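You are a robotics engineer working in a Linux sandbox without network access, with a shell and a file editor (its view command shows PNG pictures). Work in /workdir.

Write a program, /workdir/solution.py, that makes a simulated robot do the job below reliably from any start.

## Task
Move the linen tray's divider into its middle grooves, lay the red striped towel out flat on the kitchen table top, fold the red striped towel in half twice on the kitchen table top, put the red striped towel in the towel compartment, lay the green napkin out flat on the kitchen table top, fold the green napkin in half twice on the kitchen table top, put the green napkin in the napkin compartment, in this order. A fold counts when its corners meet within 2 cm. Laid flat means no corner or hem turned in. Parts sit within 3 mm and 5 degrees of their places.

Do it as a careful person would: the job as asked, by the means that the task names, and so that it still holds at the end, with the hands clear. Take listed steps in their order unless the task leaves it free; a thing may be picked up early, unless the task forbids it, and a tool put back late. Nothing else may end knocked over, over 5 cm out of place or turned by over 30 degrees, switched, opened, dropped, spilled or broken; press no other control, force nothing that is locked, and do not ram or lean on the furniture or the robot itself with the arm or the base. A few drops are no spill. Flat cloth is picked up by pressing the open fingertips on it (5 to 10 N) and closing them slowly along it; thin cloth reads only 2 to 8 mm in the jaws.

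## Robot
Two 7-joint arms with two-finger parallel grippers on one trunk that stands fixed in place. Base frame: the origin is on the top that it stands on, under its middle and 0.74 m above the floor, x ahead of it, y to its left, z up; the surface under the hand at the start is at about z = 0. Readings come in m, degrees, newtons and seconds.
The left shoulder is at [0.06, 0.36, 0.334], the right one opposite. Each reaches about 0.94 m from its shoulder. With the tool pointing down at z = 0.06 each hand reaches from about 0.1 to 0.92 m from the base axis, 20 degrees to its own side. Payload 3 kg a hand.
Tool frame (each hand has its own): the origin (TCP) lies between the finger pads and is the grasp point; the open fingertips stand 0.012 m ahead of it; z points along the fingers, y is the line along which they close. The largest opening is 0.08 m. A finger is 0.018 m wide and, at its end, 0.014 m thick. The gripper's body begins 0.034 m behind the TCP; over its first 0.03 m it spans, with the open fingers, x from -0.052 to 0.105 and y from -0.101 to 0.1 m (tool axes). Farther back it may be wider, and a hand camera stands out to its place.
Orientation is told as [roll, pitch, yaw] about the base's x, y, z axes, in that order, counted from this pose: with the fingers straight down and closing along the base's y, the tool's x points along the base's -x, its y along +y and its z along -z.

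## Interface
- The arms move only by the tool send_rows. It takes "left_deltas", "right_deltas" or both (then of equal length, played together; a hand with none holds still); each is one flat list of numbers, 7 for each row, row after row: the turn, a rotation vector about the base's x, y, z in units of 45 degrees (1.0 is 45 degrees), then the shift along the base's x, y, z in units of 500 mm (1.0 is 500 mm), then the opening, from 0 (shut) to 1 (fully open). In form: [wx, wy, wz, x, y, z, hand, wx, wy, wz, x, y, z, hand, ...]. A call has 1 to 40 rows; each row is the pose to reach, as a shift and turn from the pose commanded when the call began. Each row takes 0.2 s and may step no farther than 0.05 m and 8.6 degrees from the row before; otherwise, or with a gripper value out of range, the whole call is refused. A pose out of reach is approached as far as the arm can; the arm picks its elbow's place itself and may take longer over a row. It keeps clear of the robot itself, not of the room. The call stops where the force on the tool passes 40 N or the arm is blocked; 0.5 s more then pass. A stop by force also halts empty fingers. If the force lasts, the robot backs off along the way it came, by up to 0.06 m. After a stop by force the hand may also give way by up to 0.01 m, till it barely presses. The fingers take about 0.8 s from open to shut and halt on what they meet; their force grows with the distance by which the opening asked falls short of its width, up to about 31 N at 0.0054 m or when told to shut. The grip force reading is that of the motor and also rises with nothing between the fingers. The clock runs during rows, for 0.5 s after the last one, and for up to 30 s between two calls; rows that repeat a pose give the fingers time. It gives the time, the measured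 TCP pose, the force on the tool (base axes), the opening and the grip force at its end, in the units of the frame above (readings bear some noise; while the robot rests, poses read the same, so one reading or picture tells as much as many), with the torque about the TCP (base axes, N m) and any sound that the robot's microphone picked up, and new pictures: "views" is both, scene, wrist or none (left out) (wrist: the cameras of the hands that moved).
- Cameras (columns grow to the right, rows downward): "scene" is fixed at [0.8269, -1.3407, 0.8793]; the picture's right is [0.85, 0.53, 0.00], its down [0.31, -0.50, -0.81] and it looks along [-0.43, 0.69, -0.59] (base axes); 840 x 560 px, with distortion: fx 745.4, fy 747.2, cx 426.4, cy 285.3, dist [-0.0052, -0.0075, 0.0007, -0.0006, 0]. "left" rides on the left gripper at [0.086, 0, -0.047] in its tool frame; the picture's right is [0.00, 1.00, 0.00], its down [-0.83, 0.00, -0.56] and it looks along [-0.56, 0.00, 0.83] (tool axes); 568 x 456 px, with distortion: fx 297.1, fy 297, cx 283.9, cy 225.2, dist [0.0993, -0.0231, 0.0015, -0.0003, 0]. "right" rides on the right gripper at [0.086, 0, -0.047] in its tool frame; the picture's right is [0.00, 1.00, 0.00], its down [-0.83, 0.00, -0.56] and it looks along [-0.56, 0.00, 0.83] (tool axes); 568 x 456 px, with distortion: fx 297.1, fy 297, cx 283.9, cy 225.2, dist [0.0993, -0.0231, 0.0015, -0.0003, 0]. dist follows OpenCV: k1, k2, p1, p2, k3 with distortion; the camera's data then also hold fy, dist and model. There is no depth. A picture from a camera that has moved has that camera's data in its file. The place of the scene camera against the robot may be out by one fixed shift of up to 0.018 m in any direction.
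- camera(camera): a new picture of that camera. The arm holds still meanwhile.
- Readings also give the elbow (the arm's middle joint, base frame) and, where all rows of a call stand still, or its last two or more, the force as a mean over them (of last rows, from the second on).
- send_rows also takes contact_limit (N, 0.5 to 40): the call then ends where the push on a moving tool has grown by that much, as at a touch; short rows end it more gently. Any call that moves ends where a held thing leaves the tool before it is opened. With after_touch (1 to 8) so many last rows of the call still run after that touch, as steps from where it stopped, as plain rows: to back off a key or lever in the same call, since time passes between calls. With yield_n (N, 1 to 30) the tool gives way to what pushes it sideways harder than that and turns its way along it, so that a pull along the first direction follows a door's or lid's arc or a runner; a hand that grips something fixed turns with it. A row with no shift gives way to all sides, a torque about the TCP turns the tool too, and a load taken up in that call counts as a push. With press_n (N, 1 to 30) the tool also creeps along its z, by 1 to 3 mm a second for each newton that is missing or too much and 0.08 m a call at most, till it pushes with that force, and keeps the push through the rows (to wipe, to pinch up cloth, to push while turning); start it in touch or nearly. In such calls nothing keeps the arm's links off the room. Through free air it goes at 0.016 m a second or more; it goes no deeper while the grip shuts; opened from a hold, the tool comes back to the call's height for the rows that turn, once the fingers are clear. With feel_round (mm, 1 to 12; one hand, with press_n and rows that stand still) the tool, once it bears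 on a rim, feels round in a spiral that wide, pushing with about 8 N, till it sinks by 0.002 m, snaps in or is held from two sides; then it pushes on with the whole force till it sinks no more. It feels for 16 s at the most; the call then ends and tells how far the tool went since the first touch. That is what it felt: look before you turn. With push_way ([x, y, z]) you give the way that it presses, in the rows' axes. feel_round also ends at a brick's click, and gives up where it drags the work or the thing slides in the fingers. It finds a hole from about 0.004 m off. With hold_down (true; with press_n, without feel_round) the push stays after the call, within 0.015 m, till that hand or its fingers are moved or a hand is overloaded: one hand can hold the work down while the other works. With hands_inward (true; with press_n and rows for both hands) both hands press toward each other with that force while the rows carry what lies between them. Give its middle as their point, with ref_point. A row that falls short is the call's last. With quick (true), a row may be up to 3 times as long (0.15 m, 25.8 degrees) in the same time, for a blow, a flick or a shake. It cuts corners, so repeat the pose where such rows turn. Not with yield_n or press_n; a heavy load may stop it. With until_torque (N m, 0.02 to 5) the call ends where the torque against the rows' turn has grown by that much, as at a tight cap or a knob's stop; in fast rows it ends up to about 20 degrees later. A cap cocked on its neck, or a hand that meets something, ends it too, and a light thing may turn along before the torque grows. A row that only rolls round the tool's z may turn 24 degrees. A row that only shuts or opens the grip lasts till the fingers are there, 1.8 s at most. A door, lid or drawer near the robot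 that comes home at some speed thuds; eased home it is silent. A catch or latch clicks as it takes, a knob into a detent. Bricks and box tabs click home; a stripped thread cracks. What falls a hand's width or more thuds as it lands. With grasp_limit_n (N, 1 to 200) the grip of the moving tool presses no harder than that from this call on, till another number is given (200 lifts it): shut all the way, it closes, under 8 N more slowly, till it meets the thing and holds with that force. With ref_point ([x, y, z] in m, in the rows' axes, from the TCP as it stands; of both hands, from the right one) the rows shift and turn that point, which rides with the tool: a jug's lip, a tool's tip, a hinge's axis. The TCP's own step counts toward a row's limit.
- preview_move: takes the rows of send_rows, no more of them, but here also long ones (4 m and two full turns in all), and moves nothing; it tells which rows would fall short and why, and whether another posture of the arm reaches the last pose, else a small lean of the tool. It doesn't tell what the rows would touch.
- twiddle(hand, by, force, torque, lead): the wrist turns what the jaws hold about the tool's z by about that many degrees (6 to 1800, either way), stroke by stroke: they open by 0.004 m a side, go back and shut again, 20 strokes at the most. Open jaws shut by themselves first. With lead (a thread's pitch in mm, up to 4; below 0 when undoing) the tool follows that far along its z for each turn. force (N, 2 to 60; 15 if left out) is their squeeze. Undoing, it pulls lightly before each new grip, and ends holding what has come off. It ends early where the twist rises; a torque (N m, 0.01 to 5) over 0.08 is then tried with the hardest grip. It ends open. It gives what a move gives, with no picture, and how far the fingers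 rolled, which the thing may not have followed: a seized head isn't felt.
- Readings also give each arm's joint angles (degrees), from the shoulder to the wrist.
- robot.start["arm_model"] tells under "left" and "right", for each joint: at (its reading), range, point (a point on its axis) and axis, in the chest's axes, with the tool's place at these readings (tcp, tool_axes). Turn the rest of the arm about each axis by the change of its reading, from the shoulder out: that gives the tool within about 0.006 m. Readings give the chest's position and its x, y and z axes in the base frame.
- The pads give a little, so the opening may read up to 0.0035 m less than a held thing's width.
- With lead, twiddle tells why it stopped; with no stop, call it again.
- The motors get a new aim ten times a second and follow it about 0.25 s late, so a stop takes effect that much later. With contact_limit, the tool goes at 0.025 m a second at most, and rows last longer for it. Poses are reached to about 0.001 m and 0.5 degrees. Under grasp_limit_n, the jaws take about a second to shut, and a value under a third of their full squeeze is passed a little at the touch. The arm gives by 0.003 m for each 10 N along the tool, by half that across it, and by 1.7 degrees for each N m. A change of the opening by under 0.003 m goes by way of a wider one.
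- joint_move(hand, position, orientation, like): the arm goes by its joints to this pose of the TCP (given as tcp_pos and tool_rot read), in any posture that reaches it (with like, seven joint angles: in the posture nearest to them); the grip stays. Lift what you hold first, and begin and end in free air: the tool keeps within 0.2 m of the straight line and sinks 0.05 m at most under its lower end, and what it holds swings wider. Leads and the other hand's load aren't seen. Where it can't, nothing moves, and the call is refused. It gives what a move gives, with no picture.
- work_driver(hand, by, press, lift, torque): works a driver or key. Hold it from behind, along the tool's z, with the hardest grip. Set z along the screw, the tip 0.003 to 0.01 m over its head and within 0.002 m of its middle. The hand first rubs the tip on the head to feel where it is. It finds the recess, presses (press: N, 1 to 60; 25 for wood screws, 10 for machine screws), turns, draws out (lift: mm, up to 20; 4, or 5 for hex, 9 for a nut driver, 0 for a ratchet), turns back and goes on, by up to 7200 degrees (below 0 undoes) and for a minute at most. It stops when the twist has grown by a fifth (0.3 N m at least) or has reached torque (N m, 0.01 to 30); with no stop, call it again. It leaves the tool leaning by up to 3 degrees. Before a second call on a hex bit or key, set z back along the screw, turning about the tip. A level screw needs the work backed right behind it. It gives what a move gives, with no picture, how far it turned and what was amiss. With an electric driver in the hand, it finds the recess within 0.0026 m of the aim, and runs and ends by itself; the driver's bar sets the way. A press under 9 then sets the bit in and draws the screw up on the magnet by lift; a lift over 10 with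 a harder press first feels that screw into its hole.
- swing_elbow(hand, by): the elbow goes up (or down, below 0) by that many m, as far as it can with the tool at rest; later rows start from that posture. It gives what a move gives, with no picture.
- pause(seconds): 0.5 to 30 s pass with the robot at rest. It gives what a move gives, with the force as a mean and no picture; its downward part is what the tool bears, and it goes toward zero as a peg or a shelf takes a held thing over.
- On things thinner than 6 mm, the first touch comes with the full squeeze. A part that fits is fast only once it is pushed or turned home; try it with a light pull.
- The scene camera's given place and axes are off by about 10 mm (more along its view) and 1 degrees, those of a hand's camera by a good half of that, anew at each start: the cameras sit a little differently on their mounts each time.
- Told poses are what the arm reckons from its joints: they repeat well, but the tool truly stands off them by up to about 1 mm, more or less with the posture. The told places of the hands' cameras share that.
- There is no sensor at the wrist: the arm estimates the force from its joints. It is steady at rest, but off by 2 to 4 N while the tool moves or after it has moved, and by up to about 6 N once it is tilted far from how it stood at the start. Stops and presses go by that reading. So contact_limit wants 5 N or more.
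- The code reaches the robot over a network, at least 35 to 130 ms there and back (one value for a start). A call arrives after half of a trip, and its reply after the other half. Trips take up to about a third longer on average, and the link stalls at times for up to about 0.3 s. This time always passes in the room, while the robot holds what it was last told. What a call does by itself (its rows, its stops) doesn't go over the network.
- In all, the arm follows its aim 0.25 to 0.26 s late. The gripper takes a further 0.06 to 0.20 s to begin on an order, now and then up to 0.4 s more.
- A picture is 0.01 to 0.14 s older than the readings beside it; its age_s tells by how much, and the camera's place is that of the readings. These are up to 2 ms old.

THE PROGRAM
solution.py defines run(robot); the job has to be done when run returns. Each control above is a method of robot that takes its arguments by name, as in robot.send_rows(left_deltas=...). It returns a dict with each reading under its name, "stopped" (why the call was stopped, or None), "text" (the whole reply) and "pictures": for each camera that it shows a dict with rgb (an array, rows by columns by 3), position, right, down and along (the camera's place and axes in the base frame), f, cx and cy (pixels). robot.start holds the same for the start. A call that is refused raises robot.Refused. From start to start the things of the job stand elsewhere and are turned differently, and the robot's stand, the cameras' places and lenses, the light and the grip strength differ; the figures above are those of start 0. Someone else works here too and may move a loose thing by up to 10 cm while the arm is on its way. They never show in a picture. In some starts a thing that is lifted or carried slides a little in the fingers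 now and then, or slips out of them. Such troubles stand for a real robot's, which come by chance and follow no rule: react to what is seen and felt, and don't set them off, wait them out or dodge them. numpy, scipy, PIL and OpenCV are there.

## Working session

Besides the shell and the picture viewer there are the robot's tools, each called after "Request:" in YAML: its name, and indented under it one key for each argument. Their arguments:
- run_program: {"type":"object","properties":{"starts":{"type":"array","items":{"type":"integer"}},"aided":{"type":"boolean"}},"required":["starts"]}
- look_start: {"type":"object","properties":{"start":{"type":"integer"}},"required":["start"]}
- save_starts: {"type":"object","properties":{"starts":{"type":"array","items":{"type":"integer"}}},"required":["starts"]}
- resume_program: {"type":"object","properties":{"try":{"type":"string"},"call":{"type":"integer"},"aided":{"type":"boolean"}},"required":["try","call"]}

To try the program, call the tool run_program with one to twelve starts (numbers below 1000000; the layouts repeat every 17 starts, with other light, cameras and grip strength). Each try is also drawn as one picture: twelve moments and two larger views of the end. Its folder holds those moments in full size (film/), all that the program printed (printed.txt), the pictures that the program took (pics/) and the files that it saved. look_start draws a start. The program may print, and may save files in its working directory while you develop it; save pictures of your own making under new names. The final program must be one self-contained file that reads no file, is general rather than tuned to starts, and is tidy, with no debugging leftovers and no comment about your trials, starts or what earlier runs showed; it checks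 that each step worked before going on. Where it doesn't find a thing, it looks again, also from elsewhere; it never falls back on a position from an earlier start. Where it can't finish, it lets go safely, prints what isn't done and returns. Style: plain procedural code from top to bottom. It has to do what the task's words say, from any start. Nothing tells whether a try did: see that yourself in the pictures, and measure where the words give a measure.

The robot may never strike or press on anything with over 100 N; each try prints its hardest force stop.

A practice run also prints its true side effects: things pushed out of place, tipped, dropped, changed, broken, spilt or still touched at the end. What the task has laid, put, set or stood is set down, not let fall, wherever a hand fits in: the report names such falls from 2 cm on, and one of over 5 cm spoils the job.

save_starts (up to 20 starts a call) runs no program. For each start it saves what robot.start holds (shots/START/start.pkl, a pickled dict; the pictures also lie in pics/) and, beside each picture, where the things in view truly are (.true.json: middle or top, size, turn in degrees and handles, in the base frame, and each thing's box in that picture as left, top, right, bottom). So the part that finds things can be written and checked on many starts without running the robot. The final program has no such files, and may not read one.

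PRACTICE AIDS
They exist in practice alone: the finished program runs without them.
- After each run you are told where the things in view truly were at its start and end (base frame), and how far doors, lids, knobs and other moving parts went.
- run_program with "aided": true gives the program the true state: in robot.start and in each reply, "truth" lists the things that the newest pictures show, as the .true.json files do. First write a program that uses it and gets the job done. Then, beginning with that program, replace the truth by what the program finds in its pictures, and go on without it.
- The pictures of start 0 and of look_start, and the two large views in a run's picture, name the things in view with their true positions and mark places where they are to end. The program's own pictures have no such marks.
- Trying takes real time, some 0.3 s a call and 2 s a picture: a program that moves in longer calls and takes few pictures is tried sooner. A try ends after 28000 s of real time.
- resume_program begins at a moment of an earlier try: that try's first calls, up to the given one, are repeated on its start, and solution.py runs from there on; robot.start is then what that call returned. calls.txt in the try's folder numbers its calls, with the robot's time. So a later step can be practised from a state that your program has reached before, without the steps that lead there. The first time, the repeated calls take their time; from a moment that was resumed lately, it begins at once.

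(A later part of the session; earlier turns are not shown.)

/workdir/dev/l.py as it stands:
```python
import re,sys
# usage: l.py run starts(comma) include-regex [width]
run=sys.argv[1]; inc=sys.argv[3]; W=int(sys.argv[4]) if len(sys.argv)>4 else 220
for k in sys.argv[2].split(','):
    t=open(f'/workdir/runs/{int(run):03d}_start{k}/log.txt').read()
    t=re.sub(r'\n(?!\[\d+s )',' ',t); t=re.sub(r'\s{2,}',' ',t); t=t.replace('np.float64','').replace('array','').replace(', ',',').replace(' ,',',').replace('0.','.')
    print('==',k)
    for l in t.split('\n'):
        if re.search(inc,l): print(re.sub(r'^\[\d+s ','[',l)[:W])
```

```bash
cd /workdir/dev; ls exp; for f in exp/e*.py; do echo "#### $f"; cat $f; done | cut -c1-200 | head -170; cat mk.py
```

```text
e1.py
e2.py
e3.py
e4.py
#### exp/e1.py

def T(tag, hand='right'):
    picture(hand, tag); c = truth(D['cloth'])[0]
    log(tag.upper(), 'R', jaws('right'), 'L', jaws('left'), (np.round((c - D['c0']) * 1000)).astype(int).tolist())
def unpinch(spots, force=6):
    play({h: [here(h, w) for w in [*np.linspace(jaws(h), s[3], 7), s[3]]] for h, s in spots.items()}, press_n=force)
    move(step=0.02, **{h: [above(s, 0.022)] for h, s in spots.items()})
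def run(robot):
    dev_resume(robot); cloth = D['cloth'] = 'towel'
    try:
        shape = find(cloth); D['c0'] = truth(cloth)[0]; log(D['c0'])
        quad = rectangle_of(shape)['quad']; right, left = (quad[0] + quad[1]) / 2, (quad[2] + quad[3]) / 2
        along = unit(left - right); shift = -0.0015 * across(along)
        spots = spots_abreast(right + shift + 0.008 * along, left + shift + 0.006 * along, 0.05)
        approach(cloth, shape, spots)
        for k in range(3):
            press_shut({'left': spots['left']}, 10); T('lfirst')
            press_shut({'right': spots['right']}, 10); T('two')
            unpinch({'right': spots['right']}); T('unr')
            unpinch({'left': spots['left']}); T('unl')
    except Exception:
        log(traceback.format_exc())
#### exp/e2.py

def T(tag, hand='right'):
    picture(hand, tag); c = truth(D['cloth'])[0]
    log(tag.upper(), 'R', jaws('right'), tcp('right'), 'L', jaws('left'), tcp('left'), (np.round((c - D['c0']) * 1000)).astype(int).tolist())
def run(robot):
    dev_resume(robot); cloth = D['cloth'] = 'towel'
    try:
        shape = find(cloth); D['c0'] = truth(cloth)[0]; log(D['c0'])
        quad = rectangle_of(shape)['quad']; right, left = (quad[0] + quad[1]) / 2, (quad[2] + quad[3]) / 2
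        along = unit(left - right); shift = -0.0015 * across(along); right, left = right + shift, left + shift
        spots = spots_abreast(right, left + 0.006 * along, 0.05); yaw = spots['right'][1]
        lean = leaning(yaw, 8)
        first = way(at(left - 0.008 * along, PINCH_Z), yaw, 0.05, lean)
        move(left=[way((0.46, 0.56, 0.2), -90, 0.05)], right=[way(at(first[0], 0.12), yaw, 0.05, lean)])
        go('right', above(first, 0.022), step=0.03)
        touch_down({'right': first})
        play({'right': [here('right', w) for w in [0.05, 0.05, *np.linspace(0.05, 0.01, 6), 0.01]]}, press_n=10); T('one')
        z = tcp('right')[2] + 0.0025
        go('right', way(at(tcp('right'), z + 0.004), lean=lean)); 
        go('right', way(at(tcp('right'), z), opening=0.045, lean=lean), way(at(tcp('right'), z + 0.003), lean=lean), way(at((left + right) / 2, z + 0.003), lean=lean), step=0.025); T('open')
        go('right', way(at((left + right) / 2, z), lean=lean))
        play({'right': [here('right', w) for w in [*np.linspace(0.045, 0.008, 5), 0.008]]}); T('mid')
        go('right', way(opening=0.045), way(opening=0.045), way(at(tcp('right'), z + 0.003), lean=lean), way(at(spots['right'][0], z + 0.003), lean=lean), step=0.025); T('end')
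        go('left', above(spots['left'], 0.08), above(spots['left'], 0.03))
        move(step=0.015, **{h: [way(at(spots[h][0], z), lean=spots[h][2])] for h in HANDS})
        play({h: [here(h, w) for w in [*np.linspace(0.045, 0, 5), 0]] for h in HANDS}); grip(HANDS, 0); T('two'); T('two', 'left')
        middle, direction, span = held_crease()
        half, front, rim = SIZE[cloth][1] / 2, S['table']['front'], S['tray']['middle'][1] + TRAY_WIDTH / 2
        y, out = rim + 0.135 + span / 2, front + 0.038
        lifted = [((max(middle[0], front - 0.15), y - 0.01), half + 0.03), ((out, y - 0.015), half + 0.03)]
        laid = [((out, y - 0.015), half - 0.055), ((front - 0.05, y), 0.07), ((front - 0.1, y), 0.045), ((front + 0.02 - half, y), 0.034)]
        together(abreast(middle, direction, span, 0.05), *[abreast(p, 90, span, z) for p, z in lifted], step=0.025, ease=3)
        rest(0.5); D['c0'] = 0; T('hung')
        together(*[abreast(p, 90, span, z) for p, z in laid], step=0.02); T('laid')
        leave_crease()
        shape = find(cloth); log(folds_shown(shape, cloth))
    except Exception:
        log(traceback.format_exc())
#### exp/e3.py

def T(tag, hand='right'):
    picture(hand, tag); c = truth(D['cloth'])[0]
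    log(tag.upper(), 'R', jaws('right'), tcp('right'), 'L', jaws('left'), tcp('left'), (np.round((c - D['c0']) * 1000)).astype(int).tolist())
def finish(cloth):
    middle, direction, span = held_crease()
    half, front, rim = SIZE[cloth][1] / 2, S['table']['front'], S['tray']['middle'][1] + TRAY_WIDTH / 2
    y, out = rim + 0.135 + span / 2, front + 0.038
    lifted = [((max(middle[0], front - 0.15), y - 0.01), half + 0.03), ((out, y - 0.015), half + 0.03)]
    laid = [((out, y - 0.015), half - 0.055), ((front - 0.05, y), 0.07), ((front - 0.1, y), 0.045), ((front + 0.0 - half, y), 0.03)]
    together(abreast(middle, direction, span, 0.05), *[abreast(p, 90, span, z) for p, z in lifted], step=0.025, ease=3)
    rest(0.5); D['c0'] = 0; T('hung')
    together(*[abreast(p, 90, span, z) for p, z in laid], step=0.02); T('laid')
    leave_crease()
    shape = find(cloth); log(folds_shown(shape, cloth))
def run(robot):
    dev_resume(robot); cloth = D['cloth'] = 'towel'
    try:
        shape = find(cloth); D['c0'] = truth(cloth)[0]; log(D['c0'])
        quad = rectangle_of(shape)['quad']; right, left = (quad[0] + quad[1]) / 2, (quad[2] + quad[3]) / 2
        along = unit(left - right); shift = -0.0015 * across(along); right, left = right + shift, left + shift
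        spots = spots_abreast(right, left + 0.006 * along, 0.05); yaw = spots['right'][1]
        spots['left'] = way(spots['left'][0], spots['left'][1], 0.05, leaning(yaw - 180, 15))
        approach(cloth, shape, spots)
        press_shut({'left': spots['left']}, 10); T('one')
        z = tcp('left')[2] + 0.002
        lean = leaning(yaw, 15); mid = tcp('left')[:2] - 0.105 * along
        go('right', way(at(mid, z + 0.02), lean=lean), step=0.025); T('over')
        go('right', way(at(mid, z), lean=lean), step=0.01); T('down')
        play({'right': [here('right', w) for w in [*np.linspace(0.05, 0.008, 6), 0.008]]}); T('mid')
        go('right', way(opening=0.045), way(opening=0.045), way(at(tcp('right'), z + 0.003), lean=lean), way(at(spots['right'][0], z + 0.003), lean=lean), way(at(spots['right'][0], z), lean=lean), ste
        play({'right': [here('right', w) for w in [*np.linspace(0.045, 0, 6), 0]]}); grip(['right'], 0); T('two'); T('two', 'left')
        if holding('right'): finish(cloth)
    except Exception:
        log(traceback.format_exc())
#### exp/e4.py

def T(tag, hand='right'):
    picture(hand, tag); c = truth(D['cloth'])[0]
    log(tag.upper(), 'R', jaws('right'), tcp('right'), 'L', jaws('left'), tcp('left'), (np.round((c - D['c0']) * 1000)).astype(int).tolist())
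def finish(cloth):
    middle, direction, span = held_crease()
    half, front, rim = SIZE[cloth][1] / 2, S['table']['front'], S['tray']['middle'][1] + TRAY_WIDTH / 2
    y, out = rim + 0.135 + span / 2, front + 0.038
    lifted = [((max(middle[0], front - 0.15), y - 0.01), half + 0.03), ((out, y - 0.015), half + 0.03)]
    laid = [((out, y - 0.015), half - 0.055), ((front - 0.05, y), 0.07), ((front - 0.1, y), 0.045), ((front + 0.0 - half, y), 0.03)]
    together(abreast(middle, direction, span, 0.05), *[abreast(p, 90, span, z) for p, z in lifted], step=0.025, ease=3)
    rest(0.5); D['c0'] = 0; T('hung')
    together(*[abreast(p, 90, span, z) for p, z in laid], step=0.02); T('laid')
    leave_crease()
    shape = find(cloth); log(folds_shown(shape, cloth))
def run(robot):
    dev_resume(robot); cloth = D['cloth'] = 'towel'
    try:
        shape = find(cloth); D['c0'] = truth(cloth)[0]; log(D['c0'])
        quad = rectangle_of(shape)['quad']; right, left = (quad[0] + quad[1]) / 2, (quad[2] + quad[3]) / 2
        along = unit(left - right); shift = -0.0015 * across(along); right, left = right + shift, left + shift
        spots = spots_abreast(right, left + 0.006 * along, 0.05); yaw = spots['right'][1]
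        spots['left'] = way(spots['left'][0], spots['left'][1], 0.05, leaning(yaw - 180, 15))
        approach(cloth, shape, spots)
        press_shut({'left': spots['left']}, 10); T('one')
        z = tcp('left')[2] + 0.002
        lean = leaning(yaw, 15); mid = tcp('left')[:2] - 0.105 * along
        go('right', way(at(mid, z + 0.02), lean=lean), way(at(mid, z + 0.004), lean=lean), step=0.025)
        go('right', way(at(mid, z), lean=lean), step=0.01)
        play({'right': [(at(mid - 0.001 * k * along, z), yaw, lean, w) for k, w in enumerate([*np.linspace(0.05, 0.008, 8), 0.008, 0.008])]}); T('mid')
        go('right', way(at(spots['right'][0], z), lean=lean), step=0.008); T('end')
        grip(['right'], 0); T('two'); T('two', 'left')
        if holding('right'): finish(cloth)
    except Exception:
        log(traceback.format_exc())
# mk.py EXP RUN START CALL : build solution.py = src + embedded state + experiment
import sys,glob,pickle,numpy as np
exp,run,start,call=sys.argv[1],int(sys.argv[2]),sys.argv[3],int(sys.argv[4])
best=None
for f in sorted(glob.glob(f'/workdir/runs/{run:03d}_start{start}/s*.pkl')):
    d=pickle.load(open(f,'rb'))
    if d['calls']<=call: best=d;bf=f
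print(bf,best['calls'])
src=''.join(open(f).read() for f in sorted(glob.glob('/workdir/src/[a-z]_*.py')))
src+=f'''
def dev_resume(robot):
    S.update(pickle.loads({pickle.dumps(best['S'])!r}))
    S.update(robot=robot, now={{k: v for k, v in robot.start.items() if k != 'pictures'}})
    D['until'] = 1e5
'''
open('/workdir/solution.py','w').write(src+open(f'/workdir/dev/exp/{exp}.py').read())
```

```bash
cd /workdir/dev; python l.py 023 3,5,11,7 "corner |NEXT" 200 | sed -E 's/\[\[\[.*//' | tail -48; for r in 018 019 020 021 022; do echo $r; python l.py $r 8 "." 200 | sed -E 's/ F\[[^]]*\]//g; s/ q\[[^]]*\]//g' | grep -v "still there\|RECT" | cut -c1-190 | head -14; done
```

```text
[57.2 c278] corner [.4474,.4307] 1.9842 .8212 .9141 -.0483 False
[57.2 c278] corner [.3799,.4572] 1.3666 .8731 .8177 .0237 False
[57.2 c278] NEXT inf 
[57.2 c278] TROUBLE no second corner of the napkin could be taken L [.403,.45,.03] [0,-11,-118] F[0,0,0] w.0023 g44 q[-48,17,27,156,-2,16,-136] R [.378,.173,.356] [0,11,0] F[1,-1,0] w.0801 g0 q[79,17,
[78.2 c379] corner [.2269,.1357] 3.3928 .2923 .9996 .0079 True
[78.2 c379] corner [.2632,.1501] 4.0122 .201 .9119 -.0175 True
[78.2 c379] corner [.4077,.2165] .3703 .1175 .9885 -.1138 True
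[78.2 c379] corner [.4209,.4937] 3.1057 .9636 -.0709 .0047 False
[78.2 c379] NEXT 2.1898 
== 11
[119.3 c64] corner [.4915,.2185] .2118 .0689 .9987 -.1855 True
[119.3 c64] corner [.4402,.4719] 2.4786 .8719 .7713 -.0212 False
[119.3 c64] corner [.4177,.4912] 1.3973 .9099 .0998 .0078 False
[119.3 c64] NEXT 1.2521 
[478.4 c249] corner [.2641,.1375] 1.0815 .2265 .9923 -.0228 True
[478.4 c249] corner [.4868,.2781] .2361 .293 .9856 -.1536 True
[478.4 c249] corner [.4227,.4778] 5.92 .9385 -.849 -.0034 False
[478.4 c249] corner [.2195,.1562] 1.3064 .2406 .9999 .0253 True
[478.4 c249] NEXT inf 
[478.4 c249] TROUBLE no second corner of the napkin could be taken L [.416,.473,.03] [0,-12,-118] F[0,-2,0] w.0027 g36 q[-24,17,6,152,19,20,-155] R [.382,.174,.357] [0,12,0] F[0,1,1] w.0799 g0 q[87,19
[60.9 c310] corner [.2256,.1267] 14.767 .3411 1.0 .006 True
[60.9 c310] corner [.4649,.2625] .5357 .2385 .9923 -.1409 True
[60.9 c310] corner [.4238,.4909] 3.0883 .9454 -.8914 .003 False
[60.9 c310] NEXT 4.1512 
[709.6 c362] corner [.2479,.146] 7.6805 .2735 .9983 -.0046 True
[709.6 c362] corner [.4795,.2614] .6254 .2119 .9998 -.1548 True
[709.6 c362] corner [.431,.5012] 1.6758 .9672 -.6464 .0007 False
[709.6 c362] corner [.2471,.2161] 3.5447 .0863 .9625 .029 True
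[709.6 c362] NEXT 3.8042 
== 7
[124.2 c65] corner [.4416,.1806] 2.4025 .0446 .7741 -.1597 True
[124.2 c65] corner [.4673,.2266] 2.7782 .1771 .9959 -.1606 True
[124.2 c65] corner [.4182,.4961] 3.099 .9321 .9989 .0103 False
[124.2 c65] NEXT 4.2011 
[432.2 c232] corner [.2125,.1649] 1.0805 .1062 .9877 .0352 True
[432.2 c232] corner [.2399,.1542] 1.6377 .1046 .8932 .0058 True
[432.2 c232] corner [.4615,.1937] .4125 .0491 .9955 -.1887 True
[432.2 c232] corner [.5248,.4455] .1946 .5446 .9998 -.1615 False
[432.2 c232] NEXT 1.1713 
[569.9 c298] corner [.2601,.1675] 6.1549 .1232 .8274 -.0087 True
[569.9 c298] corner [.4613,.274] .4033 .1769 .9913 -.1612 True
[569.9 c298] corner [.5552,.4014] .3092 .383 .9992 -.2058 False
[569.9 c298] NEXT 3.1001 
[679.2 c349] corner [.4833,.3004] .3304 .2686 .9933 -.1727 True
[679.2 c349] corner [.5458,.3767] .611 .3758 .9984 -.2052 False
[679.2 c349] NEXT inf 
[679.2 c349] TROUBLE no second corner of the towel could be taken L [.401,.578,.03] [0,-11,-110] F[0,0,-1] w.004 g41 q[-37,19,4,146,14,23,-157] R [.38,.174,.356] [0,11,0] F[0,0,0] w.08 g0 q[44,16,12,9
[805.4 c406] Traceback (most recent call last): File "solution.py",line 1619,in run do_cloth(D['cloth']) ~~~~~~~~^^^^^^^^^^^^ File "solution.py",line 1589,in do_cloth spread(cloth,shape) ~~~~~~^^^^^^^
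018
019
== 8
[235.7 c1] [[.591,.171,.003],[.277,.171,.007],[.273,.173,.002],[.589,.176,.001]]
[248.2 c8] PINCH ok L [.437,.377,.015] [0,-8,-91] w.0042 g34
[248.2 c9] LFIRST R .05 L .0042 [[0,13,-1],[1,17,0],[1,16,-1],[1,10,0]]
[255.0 c12] PINCH ok R [.435,.193,.016] [0,-7,88] w.0024 g22
[255.0 c13] TWO R .0024 L .0042 [[-20,2,-1],[24,6,2],[10,10,-1],[-5,8,1]]
[259.5 c16] UNR R .0504 L .0042 [[-14,5,-1],[8,15,0],[2,16,-1],[1,12,1]]
[265.1 c19] UNL R .0504 L .0504 [[-14,-3,-1],[7,9,0],[1,9,-1],[2,3,1]]
[278.6 c23] RESHUT L [.437,.376,.015] [0,-8,-91] w.0038 g33
[278.6 c23] PINCH ok L [.437,.376,.015] [0,-8,-91] w.0038 g33
[278.6 c24] LFIRST R .0504 L .0038 [[-11,8,-1],[6,18,1],[1,17,-1],[2,11,1]]
[284.6 c27] PINCH ok R [.434,.192,.016] [0,-7,89] w.0024 g28
[284.6 c28] TWO R .0024 L .0038 [[-22,1,-1],[24,8,1],[11,10,-1],[-4,8,2]]
[288.1 c31] UNR R .0504 L .0038 [[-18,5,-1],[11,15,1],[3,17,-1],[0,12,2]]
020
== 8
[235.7 c1] [[.591,.171,.003],[.277,.171,.007],[.273,.173,.002],[.589,.176,.001]]
[241.3 c3] !! out of reach ['right hand out of reach,approached as far as the arm can: row 3 (row 3: the arm is stretched; short by .01 m and .0 degrees)'] R [.436,.375,.046] [0,-7,89] w.05 
[242.2 c4] elbow [58.6,82.0,12.0,28.9,-9.1,62.6,-25.8] R [.436,.375,.046] [0,-7,89] w.05 g0
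[243.1 c5] !! out of reach ['right hand out of reach,approached as far as the arm can: row 1 (row 1: the arm is stretched; short by .007 m and .0 degrees)'] R [.436,.375,.042] [0,-7,89] w.0
[244.5 c6] !! out of reach ['right hand out of reach,approached as far as the arm can: row 3 (row 3: the arm is stretched; short by .006 m and .0 degrees)'] R [.435,.375,.037] [0,-8,89] w.0
[245.5 c7] !! out of reach ['right hand out of reach,approached as far as the arm can: row 2 (row 2: the arm is stretched; short by .0 m and .0 degrees)'] R [.435,.374,.033] [0,-8,89] w.05 g
[245.5 c8] ONE R .05 [.4348,.3744,.0333] L .05 [.4601,.5603,.1999] [[0,0,0],[0,0,0],[0,0,0],[0,0,0]]
[249.3 c11] OPEN R .0451 [.436,.2778,.0398] L .05 [.4602,.5602,.1999] [[0,0,0],[0,0,0],[0,0,0],[0,0,0]]
[252.2 c14] MID R .008 [.4354,.277,.0351] L .05 [.4602,.5601,.1999] [[0,0,0],[0,0,0],[0,0,0],[0,0,0]]
[254.4 c16] END R .0448 [.4336,.1819,.039] L .05 [.4602,.5601,.1998] [[0,0,0],[0,0,0],[0,0,0],[0,0,0]]
[26.4 c21] TWO R .0 [.4342,.1825,.036] L .0 [.4369,.3771,.0358] [[0,0,0],[0,0,0],[0,0,0],[0,0,0]]
[26.4 c22] TWO R .0 [.4342,.1825,.036] L .0 [.4369,.3771,.0358] [[0,0,0],[0,0,0],[0,0,0],[0,0,0]]
[266.0 c25] HUNG R .0 [.6454,.1607,.1877] L .0 [.6445,.3561,.1879] [[591,171,3],[277,171,7],[273,173,2],[589,176,1]]
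021
== 8
[235.7 c1] [[.591,.171,.003],[.277,.171,.007],[.273,.173,.002],[.589,.176,.001]]
[248.3 c8] PINCH ok L [.437,.376,.016] [0,-14,-91] w.0046 g29
[248.3 c9] ONE R .05 [.4341,.1827,.0364] L .0046 [.4371,.3761,.0158] [[0,12,-1],[1,16,0],[1,16,-1],[1,10,0]]
[249.9 c11] OVER R .05 [.4353,.2712,.0381] L .0046 [.4371,.3761,.0158] [[0,12,-1],[1,16,0],[1,16,-1],[1,10,0]]
[251.2 c13] DOWN R .05 [.4357,.2713,.0175] L .0046 [.4371,.3761,.0158] [[0,12,-1],[1,16,0],[1,16,-1],[1,10,0]]
[264.1 c15] MID R .0073 [.4358,.2712,.0177] L .0046 [.4371,.3761,.0158] [[-10,8,-1],[18,9,0],[17,9,-1],[-9,6,0]]
[266.4 c17] END R .0451 [.4339,.1813,.0178] L .0046 [.4372,.3761,.0158] [[-10,7,-1],[18,8,0],[17,9,-1],[-9,5,0]]
[274.7 c20] TWO R .0133 [.4344,.1814,.018] L .0046 [.4371,.3761,.0158] [[-14,3,-1],[38,-3,1],[27,-1,0],[-13,1,0]]
[274.7 c21] TWO R .0133 [.4344,.1814,.018] L .0046 [.4371,.3761,.0158] [[-14,3,-1],[38,-3,1],[27,-1,0],[-13,1,0]]
[28.3 c24] HUNG R .0133 [.6441,.1612,.1869] L .0042 [.6444,.356,.1844] [[652,151,38],[628,146,54],[542,265,1],[624,244,2]]
[284.2 c26] LAID R .0133 [.4495,.1763,.0297] L .0042 [.4495,.371,.0307] [[583,167,1],[563,160,1],[651,291,-30],[658,288,-15]]
[293.8 c32] None 
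022
== 8
[235.7 c1] [[.591,.171,.003],[.277,.171,.007],[.273,.173,.002],[.589,.176,.001]]
[256.1 c9] RESHUT L [.439,.376,.016] [0,-15,-90] w.0042 g34
[256.1 c9] PINCH ok L [.439,.376,.016] [0,-15,-90] w.0042 g34
[256.1 c10] ONE R .05 [.4339,.1816,.0358] L .0042 [.4391,.3758,.0156] [[1,10,-1],[1,18,0],[1,17,-1],[1,8,0]]
[262.3 c14] MID R .0066 [.4371,.2624,.0171] L .0042 [.4391,.3757,.0156] [[-8,7,-1],[16,10,0],[16,10,-1],[-7,5,0]]
[265.3 c16] END R .0066 [.4336,.1828,.0186] L .0042 [.4391,.3754,.0156] [[-17,-2,0],[20,5,0],[20,6,-1],[-16,-3,0]]
[266.7 c18] TWO R .0049 [.4341,.1832,.0188] L .0042 [.4391,.3754,.0156] [[-19,-3,-1],[21,4,0],[21,5,-1],[-16,-3,0]]
[266.7 c19] TWO R .0049 [.4341,.1832,.0188] L .0042 [.4391,.3754,.0156] [[-19,-3,-1],[21,4,0],[21,5,-1],[-16,-3,0]]
[272.4 c22] HUNG R .0049 [.6441,.161,.1859] L .0042 [.6431,.3513,.1836] [[651,141,40],[625,144,40],[645,146,31],[653,148,32]]
[276.5 c24] LAID R .0049 [.45,.1769,.0319] L .0042 [.4496,.3679,.0304] [[583,162,5],[570,158,1],[581,162,3],[582,165,4]]
[287.0 c30] 2 Traceback (most recent call last):
  File "/workdir/dev/l.py", line 5, in <module>
    t=open(f'/workdir/runs/{int(run):03d}_start{k}/log.txt').read()
      ~~~~^^^^^^^^^^^^^^^^^^^^^^^^^^^^^^^^^^^^^^^^^^^^^^^^^^
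FileNotFoundError: [Errno 2] No such file or directory: '/workdir/runs/018_start8/log.txt'
```

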